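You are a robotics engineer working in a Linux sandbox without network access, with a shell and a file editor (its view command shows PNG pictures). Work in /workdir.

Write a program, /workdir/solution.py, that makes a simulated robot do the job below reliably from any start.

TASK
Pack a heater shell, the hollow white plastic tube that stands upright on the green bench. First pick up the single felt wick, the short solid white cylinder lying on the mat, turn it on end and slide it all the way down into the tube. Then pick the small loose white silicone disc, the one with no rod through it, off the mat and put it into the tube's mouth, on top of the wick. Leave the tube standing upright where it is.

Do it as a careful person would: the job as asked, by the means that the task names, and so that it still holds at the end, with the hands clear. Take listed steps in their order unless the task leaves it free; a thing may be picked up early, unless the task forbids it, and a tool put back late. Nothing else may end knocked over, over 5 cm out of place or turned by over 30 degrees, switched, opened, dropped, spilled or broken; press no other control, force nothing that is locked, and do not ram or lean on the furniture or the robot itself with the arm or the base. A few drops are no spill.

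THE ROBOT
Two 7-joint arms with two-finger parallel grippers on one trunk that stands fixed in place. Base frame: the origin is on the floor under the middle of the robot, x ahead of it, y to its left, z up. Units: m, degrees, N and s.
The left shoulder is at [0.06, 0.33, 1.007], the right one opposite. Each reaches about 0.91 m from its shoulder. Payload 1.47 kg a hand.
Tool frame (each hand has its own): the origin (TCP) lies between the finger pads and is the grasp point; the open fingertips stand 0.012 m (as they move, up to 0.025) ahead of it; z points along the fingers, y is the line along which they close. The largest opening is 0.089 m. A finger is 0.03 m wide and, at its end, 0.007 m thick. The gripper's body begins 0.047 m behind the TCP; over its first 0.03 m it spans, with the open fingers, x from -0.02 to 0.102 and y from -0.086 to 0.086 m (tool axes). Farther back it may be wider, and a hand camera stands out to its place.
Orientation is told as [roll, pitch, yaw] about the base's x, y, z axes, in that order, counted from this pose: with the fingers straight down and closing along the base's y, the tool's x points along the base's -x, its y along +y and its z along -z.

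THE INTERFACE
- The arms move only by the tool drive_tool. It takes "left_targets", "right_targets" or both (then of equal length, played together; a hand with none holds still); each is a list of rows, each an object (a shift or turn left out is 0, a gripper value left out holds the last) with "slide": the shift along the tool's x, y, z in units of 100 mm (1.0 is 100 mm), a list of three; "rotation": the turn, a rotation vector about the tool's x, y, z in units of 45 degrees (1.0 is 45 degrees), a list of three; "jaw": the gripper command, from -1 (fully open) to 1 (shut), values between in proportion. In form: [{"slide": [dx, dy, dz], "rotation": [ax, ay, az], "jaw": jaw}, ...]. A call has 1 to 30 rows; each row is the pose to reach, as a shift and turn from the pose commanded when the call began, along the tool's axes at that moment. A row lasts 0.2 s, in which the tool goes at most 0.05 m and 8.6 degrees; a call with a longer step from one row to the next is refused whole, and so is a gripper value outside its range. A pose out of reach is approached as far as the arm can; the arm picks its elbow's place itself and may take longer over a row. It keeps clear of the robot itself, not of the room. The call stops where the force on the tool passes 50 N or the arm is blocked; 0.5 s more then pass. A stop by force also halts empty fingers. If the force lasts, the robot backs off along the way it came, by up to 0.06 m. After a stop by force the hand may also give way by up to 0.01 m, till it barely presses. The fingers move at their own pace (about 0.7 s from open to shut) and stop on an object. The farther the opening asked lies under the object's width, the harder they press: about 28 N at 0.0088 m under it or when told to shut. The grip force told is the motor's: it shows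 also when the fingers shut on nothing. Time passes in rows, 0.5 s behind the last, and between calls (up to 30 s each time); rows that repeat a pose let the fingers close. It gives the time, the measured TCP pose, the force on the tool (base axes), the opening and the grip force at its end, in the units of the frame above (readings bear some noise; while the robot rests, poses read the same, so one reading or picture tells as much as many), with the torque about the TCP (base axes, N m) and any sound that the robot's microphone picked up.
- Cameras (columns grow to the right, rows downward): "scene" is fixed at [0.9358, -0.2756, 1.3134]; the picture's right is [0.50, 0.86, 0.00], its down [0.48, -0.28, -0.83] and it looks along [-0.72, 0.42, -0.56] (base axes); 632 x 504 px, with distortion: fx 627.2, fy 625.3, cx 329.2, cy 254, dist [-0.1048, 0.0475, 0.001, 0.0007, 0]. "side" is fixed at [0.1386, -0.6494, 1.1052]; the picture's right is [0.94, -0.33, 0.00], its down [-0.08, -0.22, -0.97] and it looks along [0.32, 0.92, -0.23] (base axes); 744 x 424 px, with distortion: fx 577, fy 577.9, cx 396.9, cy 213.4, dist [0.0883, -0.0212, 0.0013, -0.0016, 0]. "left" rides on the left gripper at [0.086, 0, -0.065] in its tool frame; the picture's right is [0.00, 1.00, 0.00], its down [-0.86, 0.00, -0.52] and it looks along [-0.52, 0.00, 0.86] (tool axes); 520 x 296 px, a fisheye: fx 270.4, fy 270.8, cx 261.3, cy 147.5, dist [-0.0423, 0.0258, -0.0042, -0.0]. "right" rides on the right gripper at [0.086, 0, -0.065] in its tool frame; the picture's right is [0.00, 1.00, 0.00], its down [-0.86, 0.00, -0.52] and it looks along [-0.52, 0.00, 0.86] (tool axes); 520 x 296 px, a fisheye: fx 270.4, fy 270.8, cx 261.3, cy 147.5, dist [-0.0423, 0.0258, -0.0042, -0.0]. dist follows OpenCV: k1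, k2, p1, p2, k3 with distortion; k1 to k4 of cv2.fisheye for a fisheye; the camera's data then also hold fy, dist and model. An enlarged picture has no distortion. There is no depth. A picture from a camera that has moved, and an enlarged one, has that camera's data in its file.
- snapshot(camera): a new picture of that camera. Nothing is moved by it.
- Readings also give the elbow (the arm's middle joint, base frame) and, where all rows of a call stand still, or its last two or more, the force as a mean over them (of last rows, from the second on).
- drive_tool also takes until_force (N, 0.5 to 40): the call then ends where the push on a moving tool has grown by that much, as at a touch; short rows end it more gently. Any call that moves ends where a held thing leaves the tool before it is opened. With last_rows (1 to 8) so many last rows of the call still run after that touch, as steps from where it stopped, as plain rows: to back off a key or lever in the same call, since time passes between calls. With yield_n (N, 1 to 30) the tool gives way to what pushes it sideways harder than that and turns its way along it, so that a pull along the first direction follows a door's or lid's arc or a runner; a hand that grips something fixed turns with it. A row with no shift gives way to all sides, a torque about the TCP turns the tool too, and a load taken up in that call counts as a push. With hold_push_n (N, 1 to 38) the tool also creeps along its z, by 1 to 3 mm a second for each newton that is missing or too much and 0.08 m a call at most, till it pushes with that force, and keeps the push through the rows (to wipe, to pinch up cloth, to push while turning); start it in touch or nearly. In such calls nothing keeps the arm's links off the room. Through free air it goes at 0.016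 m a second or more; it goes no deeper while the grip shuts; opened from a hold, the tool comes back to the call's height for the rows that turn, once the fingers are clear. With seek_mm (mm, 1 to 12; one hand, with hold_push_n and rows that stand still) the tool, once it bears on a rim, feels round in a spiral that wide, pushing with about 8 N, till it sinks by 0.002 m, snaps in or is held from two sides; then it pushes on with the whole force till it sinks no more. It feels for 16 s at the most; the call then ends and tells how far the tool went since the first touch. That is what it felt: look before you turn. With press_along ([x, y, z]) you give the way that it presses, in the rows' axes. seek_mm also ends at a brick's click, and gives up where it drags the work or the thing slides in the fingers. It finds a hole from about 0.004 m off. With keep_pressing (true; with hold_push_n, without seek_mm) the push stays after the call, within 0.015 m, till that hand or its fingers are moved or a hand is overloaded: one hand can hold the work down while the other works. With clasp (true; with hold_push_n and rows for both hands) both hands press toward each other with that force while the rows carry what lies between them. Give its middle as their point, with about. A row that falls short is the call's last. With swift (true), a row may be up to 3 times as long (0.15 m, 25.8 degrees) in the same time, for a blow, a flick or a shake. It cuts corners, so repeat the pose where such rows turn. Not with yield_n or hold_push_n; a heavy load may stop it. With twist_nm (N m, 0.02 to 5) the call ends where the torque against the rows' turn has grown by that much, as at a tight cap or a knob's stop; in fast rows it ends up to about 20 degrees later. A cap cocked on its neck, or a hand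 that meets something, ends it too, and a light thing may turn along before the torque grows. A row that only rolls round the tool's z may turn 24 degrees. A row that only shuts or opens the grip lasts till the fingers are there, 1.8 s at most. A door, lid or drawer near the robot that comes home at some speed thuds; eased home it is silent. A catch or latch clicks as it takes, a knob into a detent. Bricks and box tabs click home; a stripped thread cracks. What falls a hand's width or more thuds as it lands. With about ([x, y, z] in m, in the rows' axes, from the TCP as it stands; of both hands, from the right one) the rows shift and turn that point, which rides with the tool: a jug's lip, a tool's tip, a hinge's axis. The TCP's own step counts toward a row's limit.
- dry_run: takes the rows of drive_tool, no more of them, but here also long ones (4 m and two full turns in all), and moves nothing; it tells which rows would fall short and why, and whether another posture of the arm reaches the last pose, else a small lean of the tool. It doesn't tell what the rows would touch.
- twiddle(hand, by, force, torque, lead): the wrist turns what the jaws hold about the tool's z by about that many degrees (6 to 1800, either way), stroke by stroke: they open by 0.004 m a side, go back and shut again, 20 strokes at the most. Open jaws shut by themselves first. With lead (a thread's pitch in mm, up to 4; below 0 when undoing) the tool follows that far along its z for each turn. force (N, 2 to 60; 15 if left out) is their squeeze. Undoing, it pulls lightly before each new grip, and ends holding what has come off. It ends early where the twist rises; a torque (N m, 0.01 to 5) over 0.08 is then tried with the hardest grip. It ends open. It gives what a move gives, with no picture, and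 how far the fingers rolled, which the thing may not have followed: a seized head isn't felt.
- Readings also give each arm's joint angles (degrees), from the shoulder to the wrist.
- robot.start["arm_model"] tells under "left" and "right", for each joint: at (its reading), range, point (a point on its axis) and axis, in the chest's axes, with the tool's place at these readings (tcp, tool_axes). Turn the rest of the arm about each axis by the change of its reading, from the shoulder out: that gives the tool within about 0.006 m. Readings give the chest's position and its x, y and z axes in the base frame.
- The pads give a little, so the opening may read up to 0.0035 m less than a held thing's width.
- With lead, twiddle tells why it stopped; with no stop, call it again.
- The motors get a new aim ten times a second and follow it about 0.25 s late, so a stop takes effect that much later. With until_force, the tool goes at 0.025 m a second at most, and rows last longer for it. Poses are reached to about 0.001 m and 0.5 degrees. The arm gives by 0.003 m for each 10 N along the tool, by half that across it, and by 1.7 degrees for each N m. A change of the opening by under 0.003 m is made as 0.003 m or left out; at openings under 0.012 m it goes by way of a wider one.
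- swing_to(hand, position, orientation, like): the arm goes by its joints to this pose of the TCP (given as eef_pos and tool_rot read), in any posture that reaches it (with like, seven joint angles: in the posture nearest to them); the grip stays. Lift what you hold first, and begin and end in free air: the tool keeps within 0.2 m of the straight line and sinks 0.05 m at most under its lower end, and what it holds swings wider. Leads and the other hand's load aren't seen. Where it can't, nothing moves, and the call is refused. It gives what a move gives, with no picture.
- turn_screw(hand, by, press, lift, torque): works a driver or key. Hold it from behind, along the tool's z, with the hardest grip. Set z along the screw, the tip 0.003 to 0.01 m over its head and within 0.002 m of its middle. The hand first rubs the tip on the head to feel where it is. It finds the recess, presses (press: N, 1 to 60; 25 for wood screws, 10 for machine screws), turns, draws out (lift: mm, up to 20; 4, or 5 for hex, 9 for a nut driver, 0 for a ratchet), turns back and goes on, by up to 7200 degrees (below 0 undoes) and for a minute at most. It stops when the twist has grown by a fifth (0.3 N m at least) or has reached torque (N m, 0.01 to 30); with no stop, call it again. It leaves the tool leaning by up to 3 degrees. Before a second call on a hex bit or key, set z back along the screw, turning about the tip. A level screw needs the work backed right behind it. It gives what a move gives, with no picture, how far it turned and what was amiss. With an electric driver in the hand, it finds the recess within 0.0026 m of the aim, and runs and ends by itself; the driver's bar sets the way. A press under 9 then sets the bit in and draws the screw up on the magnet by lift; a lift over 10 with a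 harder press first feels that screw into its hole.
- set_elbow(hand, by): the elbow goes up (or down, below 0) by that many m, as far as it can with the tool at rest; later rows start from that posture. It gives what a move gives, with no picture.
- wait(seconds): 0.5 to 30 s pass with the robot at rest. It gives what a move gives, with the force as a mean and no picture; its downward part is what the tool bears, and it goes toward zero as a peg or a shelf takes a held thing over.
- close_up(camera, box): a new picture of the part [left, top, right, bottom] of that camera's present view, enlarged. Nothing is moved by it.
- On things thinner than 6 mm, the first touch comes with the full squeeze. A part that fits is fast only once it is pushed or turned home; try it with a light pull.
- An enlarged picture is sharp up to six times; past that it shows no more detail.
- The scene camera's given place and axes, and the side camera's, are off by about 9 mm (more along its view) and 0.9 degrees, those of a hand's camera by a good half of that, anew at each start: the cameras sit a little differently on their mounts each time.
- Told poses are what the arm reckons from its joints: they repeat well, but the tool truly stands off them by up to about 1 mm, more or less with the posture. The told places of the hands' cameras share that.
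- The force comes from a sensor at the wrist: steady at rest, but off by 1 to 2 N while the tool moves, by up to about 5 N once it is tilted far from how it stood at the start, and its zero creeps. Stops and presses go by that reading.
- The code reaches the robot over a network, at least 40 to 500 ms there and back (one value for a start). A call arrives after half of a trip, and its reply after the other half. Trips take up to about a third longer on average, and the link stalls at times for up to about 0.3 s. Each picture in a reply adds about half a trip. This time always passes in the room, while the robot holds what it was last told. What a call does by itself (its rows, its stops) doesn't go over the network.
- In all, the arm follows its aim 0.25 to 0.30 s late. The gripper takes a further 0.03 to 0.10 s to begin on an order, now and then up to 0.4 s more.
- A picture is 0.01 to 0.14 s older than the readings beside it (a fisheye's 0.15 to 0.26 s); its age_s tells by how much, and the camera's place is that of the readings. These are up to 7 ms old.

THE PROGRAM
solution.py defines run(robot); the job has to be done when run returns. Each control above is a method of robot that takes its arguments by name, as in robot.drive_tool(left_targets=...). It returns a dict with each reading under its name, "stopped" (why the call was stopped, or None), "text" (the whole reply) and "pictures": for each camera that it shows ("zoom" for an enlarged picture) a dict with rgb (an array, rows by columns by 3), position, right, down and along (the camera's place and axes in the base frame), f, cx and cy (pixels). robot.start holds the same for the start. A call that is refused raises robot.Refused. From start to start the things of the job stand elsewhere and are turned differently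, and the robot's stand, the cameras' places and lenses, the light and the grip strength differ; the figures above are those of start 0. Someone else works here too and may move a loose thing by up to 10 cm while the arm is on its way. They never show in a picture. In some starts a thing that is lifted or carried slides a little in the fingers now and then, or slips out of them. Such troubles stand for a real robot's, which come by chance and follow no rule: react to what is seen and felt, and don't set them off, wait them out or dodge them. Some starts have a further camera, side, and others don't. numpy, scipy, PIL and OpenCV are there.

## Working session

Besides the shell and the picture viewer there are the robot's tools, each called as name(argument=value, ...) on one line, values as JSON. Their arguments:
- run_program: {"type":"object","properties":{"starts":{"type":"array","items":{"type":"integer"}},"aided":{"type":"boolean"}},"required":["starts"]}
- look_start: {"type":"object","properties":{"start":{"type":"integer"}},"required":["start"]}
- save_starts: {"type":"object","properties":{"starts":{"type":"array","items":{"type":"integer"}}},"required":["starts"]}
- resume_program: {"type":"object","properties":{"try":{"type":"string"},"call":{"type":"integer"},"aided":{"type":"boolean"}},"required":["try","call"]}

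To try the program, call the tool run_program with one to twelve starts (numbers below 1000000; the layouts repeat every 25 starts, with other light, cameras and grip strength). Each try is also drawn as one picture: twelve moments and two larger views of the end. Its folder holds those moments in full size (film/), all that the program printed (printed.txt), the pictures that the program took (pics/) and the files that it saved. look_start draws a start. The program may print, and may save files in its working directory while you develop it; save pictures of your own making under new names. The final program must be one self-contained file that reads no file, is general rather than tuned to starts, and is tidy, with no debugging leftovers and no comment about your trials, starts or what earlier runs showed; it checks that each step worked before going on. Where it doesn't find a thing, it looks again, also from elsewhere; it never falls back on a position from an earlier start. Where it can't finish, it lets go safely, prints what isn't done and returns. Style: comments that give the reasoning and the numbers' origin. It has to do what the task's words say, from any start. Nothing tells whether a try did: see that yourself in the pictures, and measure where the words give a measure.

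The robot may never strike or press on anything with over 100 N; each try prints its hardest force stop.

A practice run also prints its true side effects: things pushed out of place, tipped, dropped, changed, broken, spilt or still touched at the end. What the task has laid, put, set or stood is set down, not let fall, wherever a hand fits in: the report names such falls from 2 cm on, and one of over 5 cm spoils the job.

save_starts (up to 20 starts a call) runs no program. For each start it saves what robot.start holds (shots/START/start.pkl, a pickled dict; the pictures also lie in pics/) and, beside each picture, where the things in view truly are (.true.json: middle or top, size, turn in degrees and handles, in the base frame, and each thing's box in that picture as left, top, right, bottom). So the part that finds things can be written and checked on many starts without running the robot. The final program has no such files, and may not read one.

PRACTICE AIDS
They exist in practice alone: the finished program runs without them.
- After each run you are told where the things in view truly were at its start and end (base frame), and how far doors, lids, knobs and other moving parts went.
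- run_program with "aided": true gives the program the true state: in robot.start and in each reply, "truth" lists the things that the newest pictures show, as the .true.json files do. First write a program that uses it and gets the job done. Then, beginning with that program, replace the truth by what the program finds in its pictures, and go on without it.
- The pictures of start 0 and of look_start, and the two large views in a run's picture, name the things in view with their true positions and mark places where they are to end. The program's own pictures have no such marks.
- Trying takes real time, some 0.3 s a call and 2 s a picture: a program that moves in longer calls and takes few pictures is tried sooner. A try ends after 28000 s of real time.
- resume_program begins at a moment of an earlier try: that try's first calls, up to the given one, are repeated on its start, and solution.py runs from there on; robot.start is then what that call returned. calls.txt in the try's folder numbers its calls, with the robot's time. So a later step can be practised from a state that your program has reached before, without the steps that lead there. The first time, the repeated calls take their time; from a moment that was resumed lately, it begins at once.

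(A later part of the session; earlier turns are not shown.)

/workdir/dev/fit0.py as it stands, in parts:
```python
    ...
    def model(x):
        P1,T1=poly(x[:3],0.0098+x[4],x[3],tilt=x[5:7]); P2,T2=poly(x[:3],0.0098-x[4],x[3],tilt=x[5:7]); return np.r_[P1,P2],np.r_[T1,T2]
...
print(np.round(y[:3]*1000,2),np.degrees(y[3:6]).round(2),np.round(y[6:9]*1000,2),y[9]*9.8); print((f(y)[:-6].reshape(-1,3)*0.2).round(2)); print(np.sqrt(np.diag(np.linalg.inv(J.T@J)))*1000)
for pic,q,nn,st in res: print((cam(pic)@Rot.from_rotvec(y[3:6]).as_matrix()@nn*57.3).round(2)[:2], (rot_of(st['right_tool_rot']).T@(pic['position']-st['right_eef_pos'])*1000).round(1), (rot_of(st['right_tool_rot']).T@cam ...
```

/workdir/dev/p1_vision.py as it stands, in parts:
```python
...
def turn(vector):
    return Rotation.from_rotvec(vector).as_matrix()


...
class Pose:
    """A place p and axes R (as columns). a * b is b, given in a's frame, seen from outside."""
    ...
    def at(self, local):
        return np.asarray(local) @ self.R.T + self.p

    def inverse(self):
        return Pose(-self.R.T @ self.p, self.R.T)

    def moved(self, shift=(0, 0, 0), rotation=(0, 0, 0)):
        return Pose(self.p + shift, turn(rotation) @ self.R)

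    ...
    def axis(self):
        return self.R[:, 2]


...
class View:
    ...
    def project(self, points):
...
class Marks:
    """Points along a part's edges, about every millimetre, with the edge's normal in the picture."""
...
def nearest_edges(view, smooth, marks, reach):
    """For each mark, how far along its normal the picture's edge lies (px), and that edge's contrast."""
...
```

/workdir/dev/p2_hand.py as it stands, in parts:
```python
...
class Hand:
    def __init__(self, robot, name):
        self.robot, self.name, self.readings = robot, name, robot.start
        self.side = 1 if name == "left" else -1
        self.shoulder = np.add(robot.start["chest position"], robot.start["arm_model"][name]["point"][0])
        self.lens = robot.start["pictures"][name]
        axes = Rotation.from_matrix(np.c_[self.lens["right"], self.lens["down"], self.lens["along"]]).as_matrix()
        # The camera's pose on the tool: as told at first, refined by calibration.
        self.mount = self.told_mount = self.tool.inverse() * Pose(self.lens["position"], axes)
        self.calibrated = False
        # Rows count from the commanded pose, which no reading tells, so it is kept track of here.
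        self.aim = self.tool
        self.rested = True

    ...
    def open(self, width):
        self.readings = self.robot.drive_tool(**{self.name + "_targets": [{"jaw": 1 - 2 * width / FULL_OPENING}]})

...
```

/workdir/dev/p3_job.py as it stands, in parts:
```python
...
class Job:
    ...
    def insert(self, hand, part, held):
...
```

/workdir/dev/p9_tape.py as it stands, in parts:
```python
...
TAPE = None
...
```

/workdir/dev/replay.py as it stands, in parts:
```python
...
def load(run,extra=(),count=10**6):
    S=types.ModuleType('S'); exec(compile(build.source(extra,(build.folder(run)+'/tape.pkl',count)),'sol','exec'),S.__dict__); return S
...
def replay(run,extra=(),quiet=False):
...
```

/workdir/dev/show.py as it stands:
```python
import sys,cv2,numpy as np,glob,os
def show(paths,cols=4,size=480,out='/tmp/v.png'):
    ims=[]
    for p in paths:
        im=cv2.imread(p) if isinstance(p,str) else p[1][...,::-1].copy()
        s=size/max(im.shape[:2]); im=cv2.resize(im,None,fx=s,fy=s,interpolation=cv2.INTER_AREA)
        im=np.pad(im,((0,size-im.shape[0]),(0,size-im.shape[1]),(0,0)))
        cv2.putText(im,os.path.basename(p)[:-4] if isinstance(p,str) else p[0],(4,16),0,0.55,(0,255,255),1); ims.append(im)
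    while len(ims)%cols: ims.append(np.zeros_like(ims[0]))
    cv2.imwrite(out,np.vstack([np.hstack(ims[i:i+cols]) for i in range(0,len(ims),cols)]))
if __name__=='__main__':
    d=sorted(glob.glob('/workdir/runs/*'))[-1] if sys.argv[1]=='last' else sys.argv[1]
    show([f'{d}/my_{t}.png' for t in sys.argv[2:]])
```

```bash
cd /workdir; cat dev/p9_tape.py dev/build.py dev/replay.py dev/x2.py dev/pics.py
```

```text
# ---------------------------------------------------------------- development only
import pickle as _pickle, traceback as _traceback


def _pack(reply):
    reply = dict(reply)
    if reply.get("pictures"):
        reply["pictures"] = {k: dict(p, rgb=cv2.imencode(".png", np.asarray(p["rgb"]))[1]) for k, p in reply["pictures"].items()}
    return reply


def _unpack(reply):
    reply = dict(reply)
    if reply.get("pictures"):
        reply["pictures"] = {k: dict(p, rgb=cv2.imdecode(p["rgb"], 1)) for k, p in reply["pictures"].items()}
    return reply


class TapeEnd(BaseException):
    pass


class Tape:
    """Records every reply; feeds the first `count` replies of an earlier tape back before going live."""

    def __init__(self, robot, path=None, count=0):
        self.live, self.count, self.n = robot, count, 0
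        self.old = _pickle.load(open(path, "rb")) if path else None
        self.start = _unpack(self.old[0][2]) if path else robot.start
        self.tape = [("start", {}, _pack(self.start))]
        self.Refused = robot.Refused if robot else RuntimeError

    def __getattr__(self, name):
        def call(**kw):
            self.n += 1
            if self.n <= self.count and self.n < len(self.old):
                if self.old[self.n][0] != name:
                    print("TAPE DIVERGES at", self.n, name, self.old[self.n][0])
                    raise TapeEnd()
                self.tape.append(self.old[self.n])
                self.last = _unpack(self.old[self.n][2])
                return self.last
            if self.live is None:
                raise TapeEnd()
            self.last = getattr(self.live, name)(**kw)
            self.tape.append((name, kw, _pack(self.last)))
            return self.last
        return call


TAPE = None
QUIET = False


def note(*words):
    if TAPE.live is None or TAPE.n >= TAPE.count:
        print(f"[{TAPE.n}]", *[np.round(w, 2).tolist() if isinstance(w, (np.ndarray, float, np.floating)) else w for w in words])


_run = run


def run(robot):
    global TAPE
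    TAPE = Tape(robot, *RESUME)
    try:
        _run(TAPE)
    finally:
        if robot:
            _pickle.dump(TAPE.tape, open("tape.pkl", "wb"))
"""build.py [final] [extra.py] [resume=RUN:N]"""
import sys,re,glob
def source(extra=(),resume=None,final=False):
    s=''.join(open(f'/workdir/dev/{p}.py').read() for p in('p1_vision','p2_hand','p3_job'))
    if final:
        return re.sub(r'(?m)^ *note\(.*\n','',s)
    for e in extra: s+='\n\n'+open(e).read()
    return s+f'\nRESUME = {resume or ()}\n'+open('/workdir/dev/p9_tape.py').read()
def folder(run): return sorted(glob.glob(f'/workdir/runs/{run}*'))[-1]
if __name__=='__main__':
    a=sys.argv[1:]; resume=None
    for x in a:
        if x.startswith('resume='):
            r,n=x[7:].split(':'); resume=(folder(r)+'/tape.pkl',int(n))
    s=source([x for x in a if x.endswith('.py')],resume,'final' in a)
    compile(s,'solution.py','exec'); open('/workdir/solution.py','w').write(s); print(len(s.splitlines()),'lines')
"""replay.py RUN [from] [to] [extra.py]: reruns the current program on a tape, drawing every fit."""
import sys,types,pickle; sys.path.insert(0,'/workdir/dev')
import build,numpy as np,cv2
from show import show
def load(run,extra=(),count=10**6):
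    S=types.ModuleType('S'); exec(compile(build.source(extra,(build.folder(run)+'/tape.pkl',count)),'sol','exec'),S.__dict__); return S
def draw(S,fit,crop=True):
    view=fit.view; im=np.ascontiguousarray(view.rgb.astype(np.uint8)); m=S.Marks(view,fit.part,S.squashed(fit.pose,fit.way,fit.share))
    off,con=S.nearest_edges(view,fit.smooth,m,2.5); hid=fit.hidden(m.pixels) if fit.hidden else np.zeros(len(off),bool)
    for p,o,c,h in zip(m.pixels,off,con,hid):
        cv2.circle(im,tuple(int(x) for x in np.round(p*16)),18,(0,0,255) if h else (0,255,0) if abs(o-fit.swell)<0.9 and c>4 else (255,0,0),-1,cv2.LINE_AA,4)
    if crop:
        lo,hi=m.pixels.min(0),m.pixels.max(0); c=(lo+hi)/2; h=(hi-lo).max()/2+35
        x0,y0=np.maximum(c-h,0).astype(int); im=im[y0:int(c[1]+h),x0:int(c[0]+h)]
    return im if im.size else np.zeros((10,10,3),np.uint8)
def replay(run,extra=(),quiet=False):
    S=load(run,extra); fits=[]; init=S.Fit.__init__
    def hooked(self,*a,**k): init(self,*a,**k); fits.append((S.TAPE.n,self))
    S.Fit.__init__=hooked
    if quiet: S.note=lambda *a:None
    try: S.run(None)
    except S.TapeEnd: pass
    except Exception:
        import traceback; traceback.print_exc(limit=-3)
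    return S,fits
if __name__=='__main__':
    a=[x for x in sys.argv[1:] if not x.endswith('.py')]
    S,fits=replay(a[0],[x for x in sys.argv[1:] if x.endswith('.py')])
    lo,hi=(int(a[1]) if len(a)>1 else 0),(int(a[2]) if len(a)>2 else 10**6)
    last={n:f for n,f in fits if lo<=n<=hi}
    ims=[(f'{n} {f.part.name} {f.support:.2f}',draw(S,f)) for n,f in last.items()]
    if ims: show(ims,4 if len(ims)<=12 else 6,440 if len(ims)<=12 else 320)
def run(robot):
    job = Job(robot)
    job.find(TUBE); job.find(WICK); job.find(DISC)
    hand = job.hands[0]
    job.calibrate(hand)
    for part in (WICK, DISC, TUBE):
        pose = job.places[part]
        if part is not TUBE:
            job.overlook(hand, pose.p); pose = job.spot(hand, part)[0]
        for around, lean, height in ((-80, 10, 0.045), (-40, 0, 0.045), (0, 15, 0.045), (60, 40, 0.05), (60, 10, 0.03), (100, -10, 0.05), (100, 20, 0.10)):
            tool = placed(pose.p + UP * height, attitude(hand.outward(pose.p) + around, lean))
            hand.travel(tool)
            job.measure(hand, part, [pose], 10 * MM)
"""pics.py RUN n1 n2 ... | from-to : the raw pictures of those calls."""
import sys,pickle; sys.path.insert(0,'/workdir/dev')
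import build,cv2
from show import show
tape=pickle.load(open(build.folder(sys.argv[1])+'/tape.pkl','rb')); ims=[]
for a in sys.argv[2:]:
    lo,hi=(a.split('-')*2)[:2]
    for n in range(int(lo),min(int(hi)+1,len(tape))):
        for k,p in (tape[n][2].get('pictures') or {}).items(): ims.append((f'{n} {k}',cv2.imdecode(p['rgb'],1)))
show(ims,min(4,len(ims)) if len(ims)<=12 else 6,480 if len(ims)<=12 else 320)
```

```bash
cd /workdir; python3 - <<'E'
import json
t=json.load(open('shots/0/pics/000_right.true.json')) if __import__('os').path.exists('shots/0/pics/000_right.true.json') else None
import glob
print(glob.glob('shots/0/*'),glob.glob('shots/0/pics/*'))
print(json.dumps(t)[:3000])
E
cat runs/010_start0/printed.txt | head -80
```

```text
['shots/0/start.pkl', 'shots/0/pics'] ['shots/0/pics/000_scene.png', 'shots/0/pics/000_left.json', 'shots/0/pics/000_left.png', 'shots/0/pics/000_side.true.json', 'shots/0/pics/000_scene.json', 'shots/0/pics/000_scene.true.json', 'shots/0/pics/000_right.true.json', 'shots/0/pics/000_right.png', 'shots/0/pics/000_left.true.json', 'shots/0/pics/000_side.json', 'shots/0/pics/000_right.json', 'shots/0/pics/000_side.png']
{"time_s": 0.0, "things": [{"name": "fibre wick", "centre": [0.474, 0.05, 0.758], "size": [0.017, 0.017, 0.036], "yaw": 45.0, "tilt": 90, "foot_top_z": [0.749, 0.768], "box": [339, 109, 361, 130]}, {"name": "first shell bore", "top": [0.58, 0.085, 0.752], "size": [0.019, 0.019], "yaw": -45.0}, {"name": "silicone disc", "centre": [0.454, -0.065, 0.753], "size": [0.018, 0.018, 0.005], "yaw": -70.0, "tilt": 0, "foot_top_z": [0.75, 0.755]}, {"name": "plastic shell", "centre": [0.58, 0.085, 0.775], "size": [0.021, 0.02, 0.05], "yaw": -45.0, "tilt": 0, "foot_top_z": [0.75, 0.8], "box": [352, 164, 370, 188]}, {"name": "sleeve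 tub lid", "centre": [0.672, 0.247, 0.798], "size": [0.098, 0.098, 0.01], "yaw": -44.0, "tilt": 0, "foot_top_z": [0.793, 0.803], "box": [390, 186, 444, 236]}, {"name": "sleeve tub", "centre": [0.672, 0.247, 0.775], "size": [0.09, 0.09, 0.05], "yaw": -44.0, "tilt": 0, "foot_top_z": [0.75, 0.8], "box": [389, 178, 427, 212]}, {"name": "plastic shell", "centre": [0.704, 0.486, 0.869], "size": [0.021, 0.02, 0.05], "yaw": 45.0, "tilt": 90, "foot_top_z": [0.859, 0.879], "box": [483, 219, 503, 239]}]}
[2] measure tube [457.01, 18.73, 813.41] [0.12, 0.08, 0.99] 0.25
[3] measure tube [587.95, 82.45, 793.31] [-0.03, -0.01, 1.0] 0.98
[5] measure wick [482.62, 47.48, 748.68] [-0.71, 0.7, 0.0] 1.0
[7] measure disc [463.17, -68.2, 741.61] [-0.04, -0.0, 1.0] 1.0
[16] measure tube [574.33, 86.59, 794.51] [0.01, 0.01, 1.0] 1.0
[19] measure tube [578.96, 89.75, 799.37] [0.01, -0.0, 1.0] 1.0
[22] measure tube [579.73, 84.82, 799.36] [-0.0, 0.0, 1.0] 1.0
[25] measure tube [579.27, 85.23, 799.35] [-0.0, 0.0, 1.0] 1.0
[28] measure tube [579.8, 85.28, 800.58] [0.01, -0.01, 1.0] 1.0
[28] calibrated 5 [4.14, 0.79, -6.93] [0.56, 0.04, 0.06] [579.47, 85.2, 800.32] 2.02
[32] measure wick [473.98, 49.41, 757.45] [-0.71, 0.71, -0.01] 0.99
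[35] measure wick [472.88, 50.33, 757.5] [-0.71, 0.71, -0.01] 1.0
[38] measure wick [472.32, 49.73, 757.81] [-0.71, 0.71, -0.0] 1.0
[41] measure wick [472.87, 49.44, 757.43] [-0.71, 0.71, -0.0] 0.99
[44] measure wick [473.38, 49.46, 756.76] [-0.71, 0.71, 0.0] 1.0
[47] measure wick [473.47, 48.95, 757.61] [-0.71, 0.71, 0.01] 1.0
[50] measure wick [473.49, 50.0, 758.87] [-0.71, 0.7, 0.02] 0.97
[53] measure wick [473.84, 49.39, 757.21] [-0.71, 0.71, -0.0] 1.0
[57] measure disc [454.18, -65.3, 751.36] [0.02, 0.01, 1.0] 1.0
[60] measure disc [453.17, -64.11, 750.76] [0.01, 0.01, 1.0] 1.0
[63] measure disc [452.3, -64.79, 751.0] [0.02, 0.01, 1.0] 0.99
[66] measure disc [452.87, -65.64, 750.63] [0.0, -0.0, 1.0] 0.93
[69] measure disc [453.4, -65.26, 750.14] [-0.0, -0.01, 1.0] 1.0
[72] measure disc [453.65, -66.14, 750.61] [-0.0, 0.01, 1.0] 0.99
[75] measure disc [455.32, -66.46, 750.45] [-0.01, 0.02, 1.0] 1.0
[78] measure disc [454.17, -65.58, 749.81] [0.01, -0.02, 1.0] 0.97
[82] measure tube [579.76, 85.04, 800.18] [0.01, -0.0, 1.0] 0.98
[85] measure tube [579.26, 84.78, 799.99] [0.01, 0.0, 1.0] 0.99
[88] measure tube [579.65, 84.86, 800.62] [0.0, 0.0, 1.0] 1.0
[91] measure tube [579.49, 84.9, 800.47] [0.03, 0.07, 1.0] 0.97
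[94] measure tube [579.48, 84.86, 800.27] [-0.0, 0.01, 1.0] 1.0
[97] measure tube [580.21, 84.6, 799.83] [-0.01, 0.01, 1.0] 0.99
[100] measure tube [579.69, 85.09, 801.23] [-0.0, 0.0, 1.0] 1.0
```

```bash
cd /workdir; python3 dev/replay.py 010_start0 40 200 dev/x2.py | tail -30
```

```text
[7] measure disc [463.17, -68.2, 741.61] [-0.04, -0.0, 1.0] 1.0
[16] measure tube [574.33, 86.59, 794.51] [0.01, 0.01, 1.0] 1.0
[19] measure tube [578.96, 89.75, 799.37] [0.01, -0.0, 1.0] 1.0
[22] measure tube [579.73, 84.82, 799.36] [-0.0, 0.0, 1.0] 1.0
[25] measure tube [579.27, 85.23, 799.35] [-0.0, 0.0, 1.0] 1.0
[28] measure tube [579.8, 85.28, 800.58] [0.01, -0.01, 1.0] 1.0
[28] calibrated 5 [4.14, 0.79, -6.93] [0.56, 0.04, 0.06] [579.47, 85.2, 800.32] 2.02
[32] measure wick [473.98, 49.41, 757.45] [-0.71, 0.71, -0.01] 0.99
[35] measure wick [472.88, 50.33, 757.5] [-0.71, 0.71, -0.01] 1.0
[38] measure wick [472.32, 49.73, 757.81] [-0.71, 0.71, -0.0] 1.0
[41] measure wick [472.87, 49.44, 757.43] [-0.71, 0.71, -0.0] 0.99
[44] measure wick [473.38, 49.46, 756.76] [-0.71, 0.71, 0.0] 1.0
[47] measure wick [473.47, 48.95, 757.61] [-0.71, 0.71, 0.01] 1.0
[50] measure wick [473.49, 50.0, 758.87] [-0.71, 0.7, 0.02] 0.97
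[53] measure wick [473.84, 49.39, 757.21] [-0.71, 0.71, -0.0] 1.0
[57] measure disc [454.18, -65.3, 751.36] [0.02, 0.01, 1.0] 1.0
[60] measure disc [453.17, -64.11, 750.76] [0.01, 0.01, 1.0] 1.0
[63] measure disc [452.3, -64.79, 751.0] [0.02, 0.01, 1.0] 0.99
[66] measure disc [452.87, -65.64, 750.63] [0.0, -0.0, 1.0] 0.93
[69] measure disc [453.4, -65.26, 750.14] [-0.0, -0.01, 1.0] 1.0
[72] measure disc [453.65, -66.14, 750.61] [-0.0, 0.01, 1.0] 0.99
[75] measure disc [455.32, -66.46, 750.45] [-0.01, 0.02, 1.0] 1.0
[78] measure disc [454.17, -65.58, 749.81] [0.01, -0.02, 1.0] 0.97
[82] measure tube [579.76, 85.04, 800.18] [0.01, -0.0, 1.0] 0.98
[85] measure tube [579.26, 84.78, 799.99] [0.01, 0.0, 1.0] 0.99
[88] measure tube [579.65, 84.86, 800.62] [0.0, 0.0, 1.0] 1.0
[91] measure tube [579.49, 84.9, 800.47] [0.03, 0.07, 1.0] 0.97
[94] measure tube [579.48, 84.86, 800.27] [-0.0, 0.01, 1.0] 1.0
[97] measure tube [580.21, 84.6, 799.83] [-0.01, 0.01, 1.0] 0.99
[100] measure tube [579.69, 85.09, 801.23] [-0.0, 0.0, 1.0] 1.0
```

```bash
cd /workdir; cat > dev/ba.py <<'E'
import sys; sys.path.insert(0,'/workdir/dev')
import replay as RP, numpy as np, io, contextlib, pickle
from scipy.optimize import least_squares
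MM=1e-3
data=[]
for run in ('010_start0','010_start19'):
    with contextlib.redirect_stdout(io.StringIO()):
        S,fits=RP.replay(run,['dev/x2.py'],quiet=True)
    tape=S.TAPE.old
    views=[]
    for n,f in fits:
        if n<10 or f.support<0.9: continue
        k=n
        while 'right_eef_pos' not in tape[k][2]: k-=1
        r=tape[k][2]
        tool=S.Pose(r['right_eef_pos'],S.Rotation.from_euler('xyz',r['right_tool_rot'],degrees=True).as_matrix()@S.TOOL_DOWN)
        m=S.Marks(f.view,f.part,f.pose)
        off,con=S.nearest_edges(f.view,f.smooth,m,2.0)
        ok=(con>6)&(abs(off-f.swell)<1.5)
        views.append(dict(n=n,part=f.part.name,tool=tool,view=f.view,pose=f.pose,local=m.local[ok],normal=m.normal[ok],target=(m.pixels+m.normal*off[:,None])[ok],mount=tool.inverse()*f.view.pose,swell=f.swell,con=con[ok]))
    data.append(views)
    print(run,[(v['n'],v['part'][0],round(v['swell'],2)) for v in views])
names=['t_out','t_in','w_r','w_h','w_cr','w_ch','d_r','d_h','d_cr','d_ch','w_hole','d_hole','swell']
def reshape(part,L,s):
    L=L/MM; r=np.linalg.norm(L[:,:2],axis=1); u=L[:,:2]/r[:,None]; z=L[:,2].copy(); dr=np.zeros(len(r))
    if part=='tube':
        dr=np.where(r>9.9,s[0],s[1])
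    else:
        R,H=(8.5,18) if part=='wick' else (9,2.5); a=s[2:6] if part=='wick' else s[6:10]
        t=np.clip((abs(z)-(H-0.6))/0.6,0,1)
        dr=a[0]-t*a[2]
        z=z+np.sign(z)*(a[1]*np.clip(abs(z)/(H-.6),0,1)-(1-t)*a[3]*np.clip(abs(z)/(H-.6),0,1))
        dr=np.where(r<2,s[10] if part=='wick' else s[11],dr)
    return np.c_[u*(r+dr)[:,None],z]*MM
def res(x,verbose=False):
    s=x[:13]; i=13; out=[s[:12]/1.0]
    for views in data:
        mount=views[-1]['mount']*S.Pose(x[i:i+3]*MM,S.turn(x[i+3:i+6]*0.01)); out.append(x[i:i+6]/5); i+=6
        P={}
        for p in('tube','wick','disc'):
            P[p]=[v for v in views if v['part']==p][-1]['pose'].p+x[i:i+3]*MM; i+=3
        if verbose: print({k:np.round(v*1000,2) for k,v in P.items()},x[i-15:i-9].round(2))
        for v in views:
            e=x[i:i+7]; i+=7
            pose=S.Pose(P[v['part']]+e[:3]*MM,S.turn(e[3:6]*0.01)@v['pose'].R)
            v['view'].pose=v['tool']*mount
            px=v['view'].project(pose.at(reshape(v['part'],v['local'],s)))
            r=np.sum((px-v['target'])*v['normal'],1)+s[12]+e[6]
            ax=pose.axis[2:]/0.002 if v['part']=='wick' else pose.axis[:2]/0.002
            out+=[r/0.5,e[:3]/0.2,[e[6]/0.15],ax,e[3:6]/10]
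            if verbose: print(v['n'],v['part'],round(r.std(),2),e.round(2))
    return np.concatenate(out)
n=13+sum(15+7*len(v) for v in data)
sol=least_squares(res,np.zeros(n),loss='soft_l1',max_nfev=12)
res(sol.x,True)
print(dict(zip(names,sol.x[:13].round(3))))
E
time python3 dev/ba.py; grep -i -A12 "truly\|true" runs/010_start19/*.txt | head -30
```

```text
010_start0 [(16, 't', np.float64(0.34)), (19, 't', np.float64(0.3)), (22, 't', np.float64(0.27)), (25, 't', np.float64(0.23)), (28, 't', np.float64(0.26)), (32, 'w', np.float64(0.23)), (35, 'w', np.float64(1.31)), (38, 'w', np.float64(1.34)), (41, 'w', np.float64(1.02)), (44, 'w', np.float64(1.34)), (47, 'w', np.float64(1.25)), (50, 'w', np.float64(0.63)), (53, 'w', np.float64(0.99)), (57, 'd', np.float64(-0.73)), (60, 'd', np.float64(-0.66)), (63, 'd', np.float64(-0.53)), (66, 'd', np.float64(-0.58)), (69, 'd', np.float64(-0.81)), (72, 'd', np.float64(-0.6)), (75, 'd', np.float64(-0.09)), (78, 'd', np.float64(-0.38)), (82, 't', np.float64(0.36)), (85, 't', np.float64(0.35)), (88, 't', np.float64(0.41)), (91, 't', np.float64(0.42)), (94, 't', np.float64(0.25)), (97, 't', np.float64(0.41)), (100, 't', np.float64(0.26))]
010_start19 [(17, 't', np.float64(0.4)), (20, 't', np.float64(0.41)), (23, 't', np.float64(0.41)), (26, 't', np.float64(0.42)), (29, 't', np.float64(0.42)), (33, 'w', np.float64(0.29)), (36, 'w', np.float64(1.57)), (39, 'w', np.float64(1.52)), (42, 'w', np.float64(1.33)), (45, 'w', np.float64(1.52)), (51, 'w', np.float64(0.49)), (54, 'w', np.float64(1.17)), (58, 'd', np.float64(-0.7)), (61, 'd', np.float64(-0.56)), (64, 'd', np.float64(-0.58)), (67, 'd', np.float64(-0.69)), (70, 'd', np.float64(-0.8)), (73, 'd', np.float64(-0.24)), (76, 'd', np.float64(-0.36)), (79, 'd', np.float64(-0.2)), (83, 't',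 np.float64(0.42)), (86, 't', np.float64(0.41)), (89, 't', np.float64(0.4)), (92, 't', np.float64(0.47)), (95, 't', np.float64(0.4)), (98, 't', np.float64(0.4)), (101, 't', np.float64(0.42))]
{'tube': array([579.64,  85.12, 800.14]), 'wick': array([473.47,  49.71, 757.89]), 'disc': array([453.75, -65.15, 751.24])} [ 0.18 -0.63 -0.4  -0.15 -0.09 -0.1 ]
16 tube 0.24 [ 0.13  0.34  0.08  0.65 -0.82  0.01  0.06]
19 tube 0.17 [ 0.02 -0.11 -0.06 -0.02  0.01  0.01 -0.05]
22 tube 0.32 [-0.16  0.18 -0.33 -0.15 -0.17 -0.   -0.1 ]
25 tube 0.27 [-0.34  0.3  -0.26 -0.16  0.17 -0.01 -0.13]
28 tube 0.19 [-0.03  0.29  0.2  -0.07 -0.05 -0.03 -0.06]
32 wick 0.26 [ 0.57 -0.07 -0.05  0.05  0.05  0.04 -0.21]
35 wick 0.37 [-0.16  0.24  0.01 -0.01 -0.01  0.07  0.04]
38 wick 0.37 [-0.52 -0.    0.23 -0.01 -0.01  0.12  0.08]
41 wick 0.25 [-0.15  0.05  0.03  0.04  0.04  0.07 -0.07]
44 wick 0.13 [-0.09  0.07  0.   -0.   -0.    0.08  0.01]
47 wick 0.19 [-0.06 -0.19  0.07 -0.   -0.    0.04  0.04]
50 wick 0.36 [ 0.11  0.23  0.23 -0.16 -0.18  0.04  0.14]
53 wick 0.14 [ 0.02 -0.05  0.03  0.03  0.03  0.06  0.03]
57 disc 0.14 [ 0.5   0.09 -0.02  0.06 -0.05 -0.   -0.04]
60 disc 0.15 [-0.14  0.5   0.2   0.07 -0.07 -0.01 -0.03]
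63 disc 0.18 [-0.61  0.2   0.42  0.07 -0.09 -0.   -0.02]
66 disc 0.23 [-0.3  -0.18  0.15 -0.03 -0.03 -0.    0.01]
69 disc 0.11 [-0.3   0.2  -0.02 -0.06  0.05  0.   -0.07]
72 disc 0.18 [-0.07 -0.22  0.11  0.07  0.06 -0.01 -0.03]
75 disc 0.32 [ 0.6  -0.21  0.4   0.11  0.1   0.01 -0.01]
78 disc 0.25 [-0.    0.02 -0.01 -0.07 -0.06  0.    0.05]
82 tube 0.21 [ 0.28 -0.27 -0.24  0.08 -0.07  0.   -0.05]
85 tube 0.27 [-0.06 -0.38 -0.32  0.12  0.03 -0.   -0.07]
88 tube 0.17 [ 0.19 -0.16  0.12  0.07  0.05  0.   -0.01]
91 tube 0.15 [-0.15  0.04  0.08  0.06 -0.06  0.01 -0.01]
94 tube 0.38 [-0.15  0.01 -0.09 -0.02  0.08 -0.   -0.16]
97 tube 0.4 [ 0.26 -0.21 -0.37 -0.15  0.01  0.   -0.02]
100 tube 0.2 [-0.03 -0.01  0.23 -0.07  0.06  0.   -0.05]
{'tube': array([615.03,  49.87, 800.16]), 'wick': array([508.94,  14.26, 757.84]), 'disc': array([555.66, -62.05, 751.49])} [ 0.05 -0.64 -0.14 -0.19  0.01  0.04]
17 tube 0.27 [ 0.3  -0.08  0.12  0.44 -0.54 -0.    0.07]
20 tube 0.23 [ 0.11 -0.21  0.04  0.09  0.05  0.01  0.06]
23 tube 0.41 [-0.07 -0.09 -0.36 -0.18 -0.1   0.01  0.01]
26 tube 0.19 [-0.03 -0.02 -0.2  -0.07 -0.13 -0.    0.04]
29 tube 0.16 [ 0.14  0.09  0.21 -0.16 -0.04 -0.02  0.06]
33 wick 0.27 [ 0.24  0.18 -0.01  0.04  0.04 -0.02 -0.13]
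36 wick 0.42 [-0.06  0.11  0.02 -0.01 -0.01 -0.02  0.17]
39 wick 0.47 [-0.26  0.01 -0.09 -0.03 -0.02  0.03 -0.  ]
42 wick 0.21 [-0.09 -0.05  0.13  0.01  0.02 -0.03  0.05]
45 wick 0.18 [ 0.08  0.08 -0.04  0.    0.   -0.03  0.02]
51 wick 0.33 [ 0.11 -0.12  0.49 -0.19 -0.2  -0.03  0.11]
54 wick 0.18 [-0.11  0.02  0.   -0.   -0.   -0.03  0.07]
58 disc 0.22 [ 0.49  0.42 -0.01  0.05  0.06  0.   -0.03]
61 disc 0.14 [-0.3   0.21  0.2  -0.04 -0.06 -0.    0.  ]
64 disc 0.19 [-0.62  0.27  0.37 -0.04 -0.09  0.   -0.06]
67 disc 0.23 [-0.37 -0.24  0.14  0.05  0.    0.   -0.05]
70 disc 0.13 [ 0.1   0.15  0.05  0.04 -0.05 -0.    0.06]
73 disc 0.23 [-0.13 -0.34  0.21  0.07 -0.05 -0.    0.05]
76 disc 0.25 [ 0.21 -0.32  0.28  0.12  0.1  -0.01 -0.03]
79 disc 0.29 [ 0.17  0.15 -0.   -0.07 -0.07  0.    0.13]
83 tube 0.27 [-0.02 -0.34 -0.3   0.02  0.07  0.   -0.02]
86 tube 0.33 [-0.03  0.16 -0.17 -0.03  0.05  0.01  0.  ]
89 tube 0.29 [ 0.04  0.24 -0.11 -0.04  0.04  0.   -0.03]
92 tube 0.15 [-0.29  0.13  0.33 -0.1  -0.05 -0.    0.05]
95 tube 0.35 [-0.08 -0.08 -0.07 -0.04 -0.01  0.01 -0.03]
98 tube 0.41 [ 0.05 -0.2  -0.22 -0.03 -0.08  0.01  0.01]
101 tube 0.19 [-0.08  0.25  0.04 -0.04 -0.05  0.    0.02]
{'t_out': np.float64(0.11), 't_in': np.float64(-0.034), 'w_r': np.float64(0.146), 'w_h': np.float64(0.068), 'w_cr': np.float64(0.013), 'w_ch': np.float64(-0.011), 'd_r': np.float64(-0.107), 'd_h': np.float64(0.233), 'd_cr': np.float64(0.0), 'd_ch': np.float64(0.152), 'w_hole': np.float64(-0.096), 'd_hole': np.float64(0.041), 'swell': np.float64(-0.126)}
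real	0m27.820s
user	0m30.180s
sys	0m1.223s
```

```bash
cd /workdir; python3 dev/pics.py 010_start0 60 63 66 69 72 75 78 57 35 44 50 53
```

```text
(no output)
```

View /tmp/v.png

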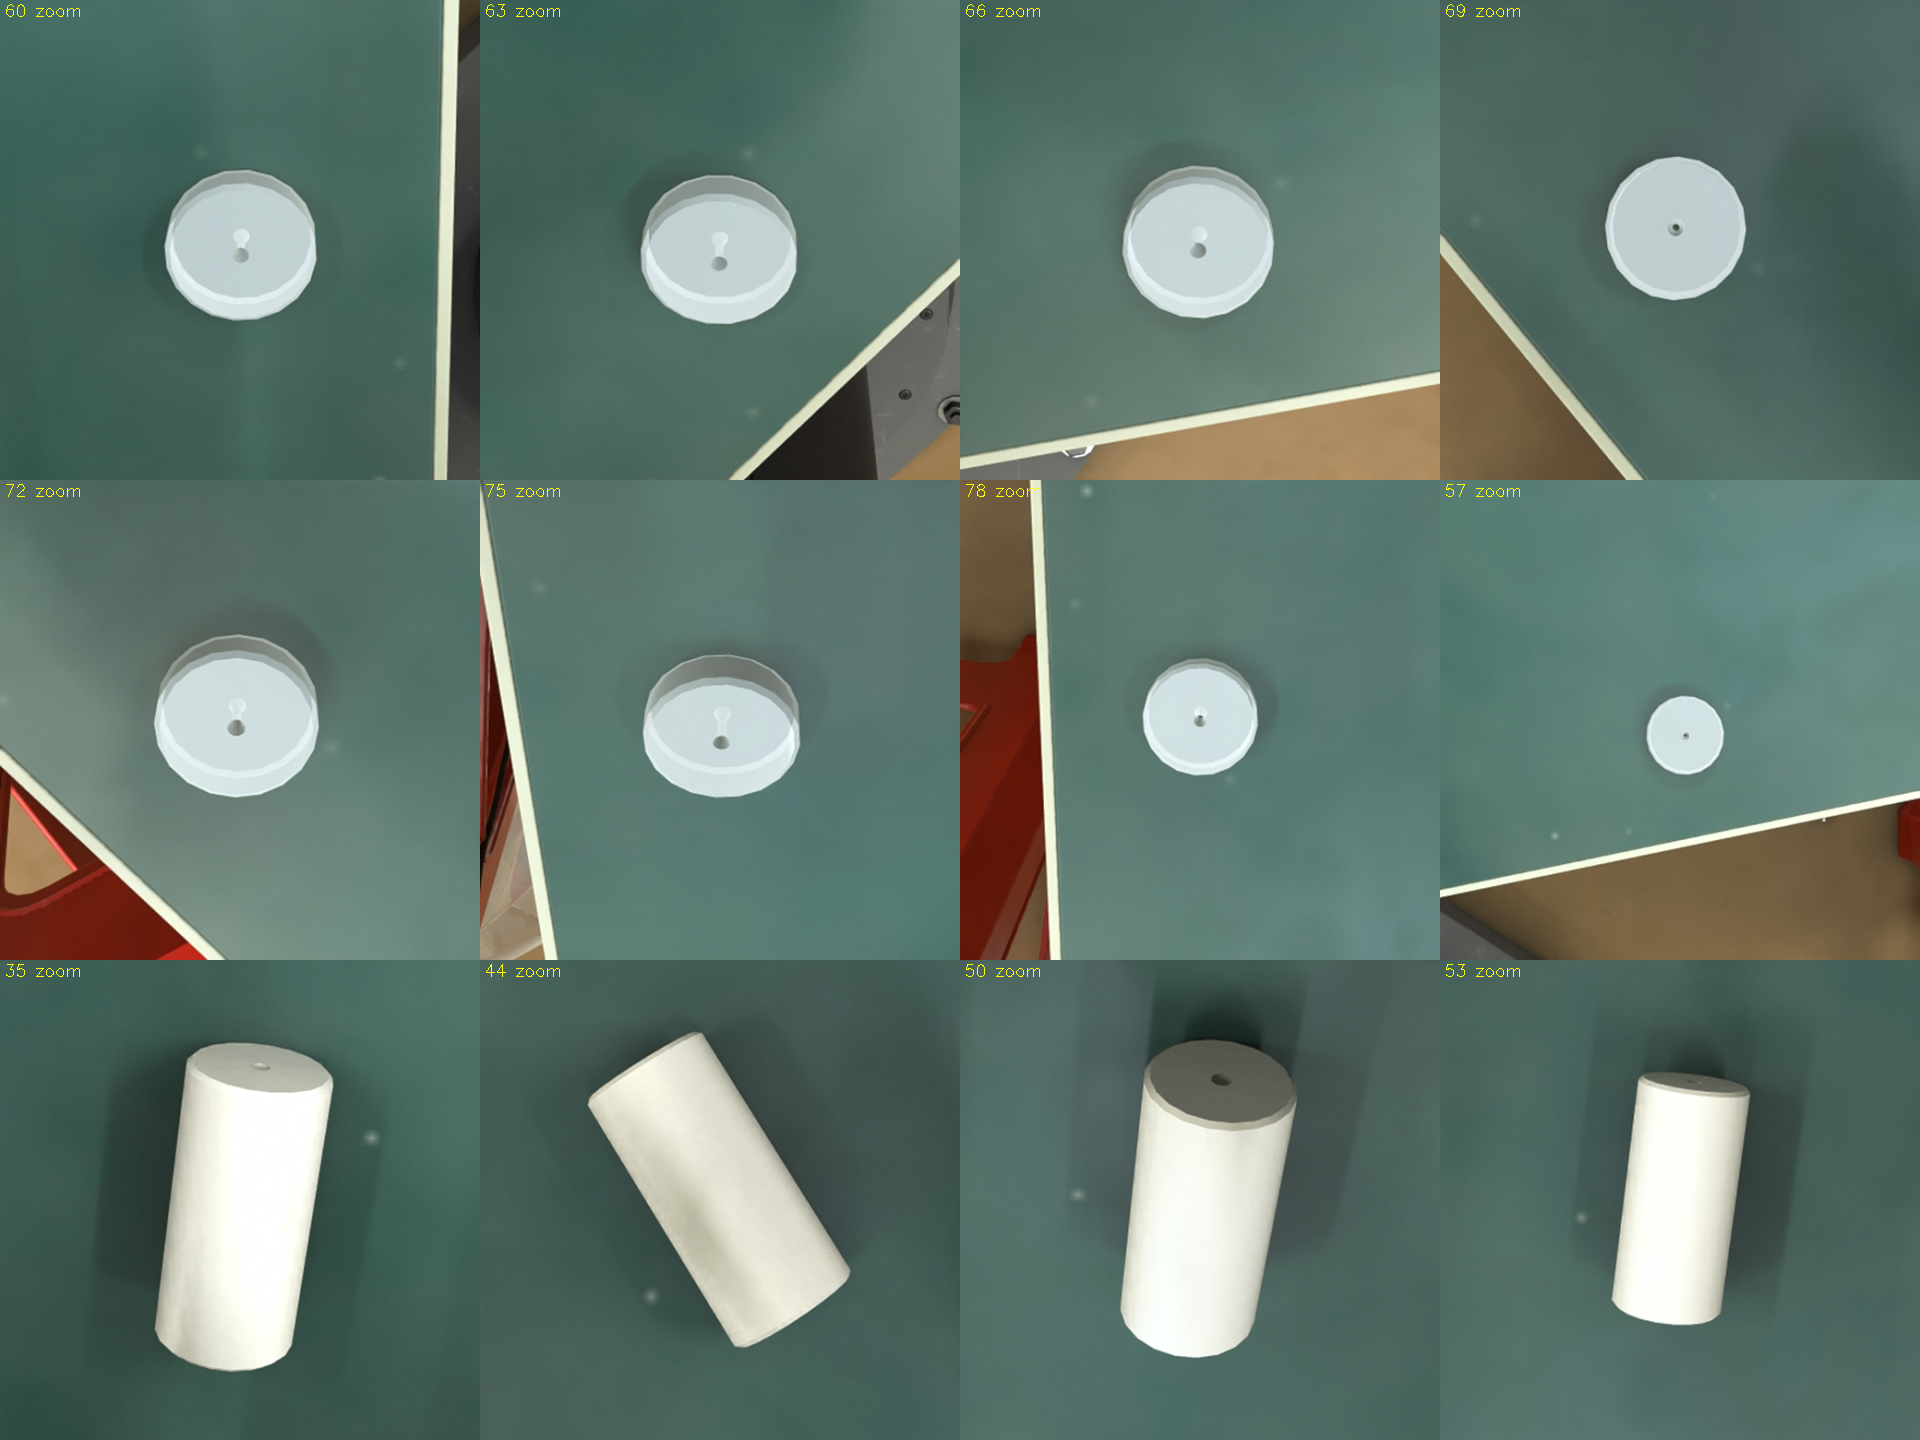

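```bash
cd /workdir; cat > dev/ba2.py <<'E'
import sys; sys.path.insert(0,'/workdir/dev')
import replay as RP, numpy as np, io, contextlib, pickle
from scipy.optimize import least_squares
MM=1e-3
data=[]
def jac(S,model,chest,q):
    T=S.Pose(chest['p'],chest['R']); J=[]
    for at,pt,ax,a in zip(model['at'],model['point'],model['axis'],q):
        pt,ax=np.array(pt),np.array(ax)
        J.append((T.at(pt),T.R@ax))
        R=S.turn(ax*np.radians(a-at)); T=T*S.Pose(pt-R@pt,R)
    return J
for run in ('010_start0','010_start19'):
    with contextlib.redirect_stdout(io.StringIO()):
        S,fits=RP.replay(run,['dev/x2.py'],quiet=True)
    tape=S.TAPE.old; st=tape[0][2]
    views=[]
    for n,f in fits:
        if n<10 or f.support<0.9: continue
        k=n
        while 'right_eef_pos' not in tape[k][2]: k-=1
        r=tape[k][2]
        tool=S.Pose(r['right_eef_pos'],S.Rotation.from_euler('xyz',r['right_tool_rot'],degrees=True).as_matrix()@S.TOOL_DOWN)
        m=S.Marks(f.view,f.part,f.pose)
        off,con=S.nearest_edges(f.view,f.smooth,m,2.0)
        ok=(con>6)&(abs(off-f.swell)<1.5)
        J=jac(S,st['arm_model']['right'],dict(p=st['chest position'],R=np.array(st['chest axes']).T),r['right_joint angles'])
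        views.append(dict(n=n,part=f.part.name,tool=tool,view=f.view,pose=f.pose,local=m.local[ok],normal=m.normal[ok],target=(m.pixels+m.normal*off[:,None])[ok],mount=tool.inverse()*f.view.pose,swell=f.swell,focal=f.view.focal.copy(),
            Jv=np.array([np.cross(a,tool.p-p) for p,a in J]).T,Jw=np.array([a for p,a in J]).T))
    data.append(views)
names=['t_out','t_in','w_r','w_h','w_cr','w_ch','d_r','d_h','d_cr','d_ch','w_hole','d_hole','swell','t_len']
def reshape(part,L,s):
    L=L/MM; r=np.linalg.norm(L[:,:2],axis=1); u=L[:,:2]/r[:,None]; z=L[:,2].copy(); dr=np.zeros(len(r))
    if part=='tube':
        dr=np.where(r>9.9,s[0],s[1]); z=z*(1+s[13]/50)
    else:
        R,H=(8.5,18) if part=='wick' else (9,2.5); a=s[2:6] if part=='wick' else s[6:10]
        t=np.clip((abs(z)-(H-0.6))/0.6,0,1)
        dr=a[0]-t*a[2]
        z=z+np.sign(z)*(a[1]*np.clip(abs(z)/(H-.6),0,1)-(1-t)*a[3]*np.clip(abs(z)/(H-.6),0,1))
        dr=np.where(r<2,s[10] if part=='wick' else s[11],dr)
    return np.c_[u*(r+dr)[:,None],z]*MM
ZW=float(sys.argv[1])
def res(x,verbose=False):
    s=x[:14]; i=14; out=[s/1.0]
    for views in data:
        mount=views[-1]['mount']*S.Pose(x[i:i+3]*MM,S.turn(x[i+3:i+6]*0.01)); out.append(x[i:i+6]/5); i+=6
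        dq=x[i:i+7]; i+=7; out.append(dq/2.0); fs=x[i]; i+=1; out.append([fs/0.5])
        P={}
        for p in('tube','wick','disc'):
            P[p]=[v for v in views if v['part']==p][-1]['pose'].p+x[i:i+3]*MM; i+=3
        out.append(np.array([P['tube'][2]/MM-50-s[13]-(P['wick'][2]/MM-(8.5+s[2])*0.99),P['tube'][2]/MM-50-s[13]-(P['disc'][2]/MM-2.5-s[7])])/ZW)
        if verbose: print({k:np.round(v*1000,2) for k,v in P.items()},'dq mrad',dq.round(2),'f%',round(fs,2))
        for v in views:
            e=x[i:i+7]; i+=7
            pose=S.Pose(P[v['part']]+e[:3]*MM,S.turn(e[3:6]*0.01)@v['pose'].R)
            v['view'].pose=v['tool'].moved(v['Jv']@dq*1e-3,v['Jw']@dq*1e-3)*mount; v['view'].focal=v['focal']*(1+fs/100)
            px=v['view'].project(pose.at(reshape(v['part'],v['local'],s)))
            r=np.sum((px-v['target'])*v['normal'],1)+s[12]+e[6]
            ax=pose.axis[2:]/0.002 if v['part']=='wick' else pose.axis[:2]/0.002
            out+=[r/0.5,e[:3]/0.15,[e[6]/0.15],ax,e[3:6]/10]
            if verbose and len(sys.argv)>2: print(v['n'],v['part'],round(r.std(),2),e.round(2))
    return np.concatenate(out)
n=14+sum(23+7*len(v) for v in data)
sol=least_squares(res,np.zeros(n),loss='soft_l1',max_nfev=12)
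res(sol.x,True)
print(sol.cost,{k:round(float(v),3) for k,v in zip(names,sol.x[:14])})
E
(python3 dev/ba2.py 10 v > /tmp/a.txt &  python3 dev/ba2.py 0.05 > /tmp/b.txt; wait); cat /tmp/a.txt /tmp/b.txt
```

```text
{'tube': array([579.82,  84.96, 800.23]), 'wick': array([473.61,  49.52, 757.89]), 'disc': array([453.87, -65.25, 751.33])} dq mrad [-0.27  0.03 -0.24 -0.07  0.15  0.1   0.  ] f% -0.07
16 tube 0.24 [ 0.18  0.28  0.07  0.66 -0.87  0.01  0.06]
19 tube 0.17 [ 0.08 -0.19 -0.09 -0.04 -0.02  0.01 -0.06]
22 tube 0.33 [-0.22  0.15 -0.37 -0.12 -0.13 -0.   -0.1 ]
25 tube 0.28 [-0.33  0.28 -0.3  -0.14  0.17 -0.01 -0.14]
28 tube 0.18 [-0.02  0.23  0.15 -0.06 -0.05 -0.03 -0.07]
32 wick 0.26 [ 0.49 -0.11 -0.04  0.05  0.05  0.03 -0.19]
35 wick 0.36 [-0.11  0.21  0.01 -0.   -0.    0.05  0.05]
38 wick 0.35 [-0.47 -0.02  0.21 -0.01 -0.01  0.11  0.09]
41 wick 0.25 [-0.09  0.03  0.02  0.04  0.04  0.05 -0.07]
44 wick 0.13 [-0.08  0.06 -0.01 -0.   -0.01  0.06  0.  ]
47 wick 0.19 [-0.04 -0.19  0.05 -0.01 -0.01  0.01  0.03]
50 wick 0.36 [ 0.11  0.2   0.22 -0.16 -0.18  0.02  0.13]
53 wick 0.14 [ 0.03 -0.08  0.04  0.03  0.03  0.05  0.04]
57 disc 0.13 [ 0.39  0.08 -0.02  0.05 -0.05 -0.   -0.03]
60 disc 0.16 [-0.11  0.53  0.2   0.08 -0.06 -0.01 -0.02]
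63 disc 0.18 [-0.57  0.21  0.4   0.07 -0.08 -0.   -0.  ]
66 disc 0.23 [-0.26 -0.2   0.14 -0.03 -0.03 -0.    0.02]
69 disc 0.11 [-0.24  0.18 -0.01 -0.06  0.04  0.   -0.06]
72 disc 0.19 [-0.05 -0.22  0.1   0.07  0.06 -0.01 -0.03]
75 disc 0.34 [ 0.6  -0.25  0.4   0.13  0.12  0.01 -0.05]
78 disc 0.24 [ 0.04 -0.03  0.01 -0.07 -0.06  0.    0.06]
82 tube 0.21 [ 0.29 -0.25 -0.18  0.05 -0.12  0.   -0.05]
85 tube 0.26 [-0.03 -0.35 -0.26  0.13 -0.09 -0.   -0.07]
88 tube 0.18 [ 0.22 -0.13  0.16  0.11  0.    0.    0.  ]
91 tube 0.16 [-0.11  0.03  0.1   0.06 -0.06  0.01  0.  ]
94 tube 0.39 [-0.15  0.05 -0.05  0.05  0.08  0.   -0.15]
97 tube 0.39 [ 0.2  -0.17 -0.29 -0.05  0.1   0.   -0.01]
100 tube 0.21 [-0.02 -0.03  0.24 -0.05  0.06  0.   -0.05]
{'tube': array([615.09,  49.71, 800.16]), 'wick': array([508.98,  14.11, 757.84]), 'disc': array([555.67, -62.19, 751.51])} dq mrad [-0.09  0.11 -0.17 -0.02 -0.09  0.1   0.  ] f% 0.01
17 tube 0.28 [ 0.31 -0.11  0.14  0.45 -0.6  -0.    0.07]
20 tube 0.24 [ 0.14 -0.22  0.07  0.05 -0.02  0.01  0.06]
23 tube 0.42 [-0.09 -0.09 -0.35 -0.15 -0.04  0.01  0.01]
26 tube 0.2 [-0.03 -0.02 -0.19 -0.03 -0.12  0.    0.03]
29 tube 0.16 [ 0.13  0.07  0.18 -0.21 -0.04 -0.02  0.06]
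33 wick 0.27 [ 0.15  0.1  -0.01  0.04  0.04 -0.02 -0.13]
36 wick 0.41 [-0.03  0.1   0.01 -0.01 -0.01 -0.03  0.18]
39 wick 0.47 [-0.22 -0.   -0.09 -0.03 -0.02  0.03 -0.01]
42 wick 0.21 [-0.08 -0.06  0.12  0.01  0.02 -0.03  0.05]
45 wick 0.18 [ 0.07  0.09 -0.04  0.    0.   -0.03  0.02]
51 wick 0.33 [ 0.12 -0.12  0.49 -0.19 -0.2  -0.04  0.1 ]
54 wick 0.18 [-0.08 -0.02  0.01 -0.   -0.01 -0.03  0.06]
58 disc 0.22 [ 0.39  0.36 -0.01  0.05  0.06  0.   -0.03]
61 disc 0.14 [-0.27  0.17  0.18 -0.04 -0.05 -0.    0.01]
64 disc 0.19 [-0.59  0.24  0.35 -0.04 -0.09  0.   -0.06]
67 disc 0.23 [-0.35 -0.26  0.13  0.05  0.    0.   -0.04]
70 disc 0.13 [ 0.08  0.16  0.04  0.04 -0.04 -0.    0.05]
73 disc 0.23 [-0.12 -0.33  0.19  0.07 -0.05 -0.    0.05]
76 disc 0.24 [ 0.22 -0.32  0.28  0.11  0.1  -0.01 -0.03]
79 disc 0.29 [ 0.19  0.11  0.   -0.07 -0.07  0.    0.11]
83 tube 0.28 [ 0.01 -0.37 -0.28 -0.06  0.01  0.01 -0.01]
86 tube 0.33 [ 0.02  0.13 -0.14 -0.06 -0.05  0.01  0.01]
89 tube 0.3 [ 0.06  0.22 -0.11 -0.03  0.    0.   -0.03]
92 tube 0.15 [-0.32  0.13  0.27 -0.15 -0.04 -0.    0.05]
95 tube 0.36 [-0.09 -0.06 -0.08  0.01 -0.    0.01 -0.03]
98 tube 0.41 [ 0.01 -0.17 -0.18  0.04  0.02  0.01  0.02]
101 tube 0.2 [-0.07  0.21  0.02 -0.05 -0.03  0.    0.02]
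1089.5971671901843 {'t_out': 0.099, 't_in': -0.036, 'w_r': 0.137, 'w_h': 0.054, 'w_cr': 0.011, 'w_ch': -0.015, 'd_r': -0.116, 'd_h': 0.228, 'd_cr': -0.0, 'd_ch': 0.153, 'w_hole': -0.097, 'd_hole': 0.044, 'swell': -0.097, 't_len': -0.267}
{'tube': array([579.8 ,  84.94, 800.05]), 'wick': array([473.61,  49.54, 757.97]), 'disc': array([453.88, -65.23, 751.4 ])} dq mrad [-0.28  0.03 -0.23 -0.07  0.15  0.11  0.  ] f% -0.1
{'tube': array([615.07,  49.69, 799.98]), 'wick': array([508.98,  14.12, 757.92]), 'disc': array([555.68, -62.17, 751.57])} dq mrad [-0.09  0.12 -0.16 -0.02 -0.1   0.1   0.  ] f% -0.02
1165.5989759647148 {'t_out': 0.111, 't_in': -0.022, 'w_r': 0.135, 'w_h': 0.053, 'w_cr': 0.011, 'w_ch': -0.015, 'd_r': -0.117, 'd_h': 0.214, 'd_cr': -0.0, 'd_ch': 0.138, 'w_hole': -0.095, 'd_hole': 0.046, 'swell': -0.086, 't_len': -0.063}
```

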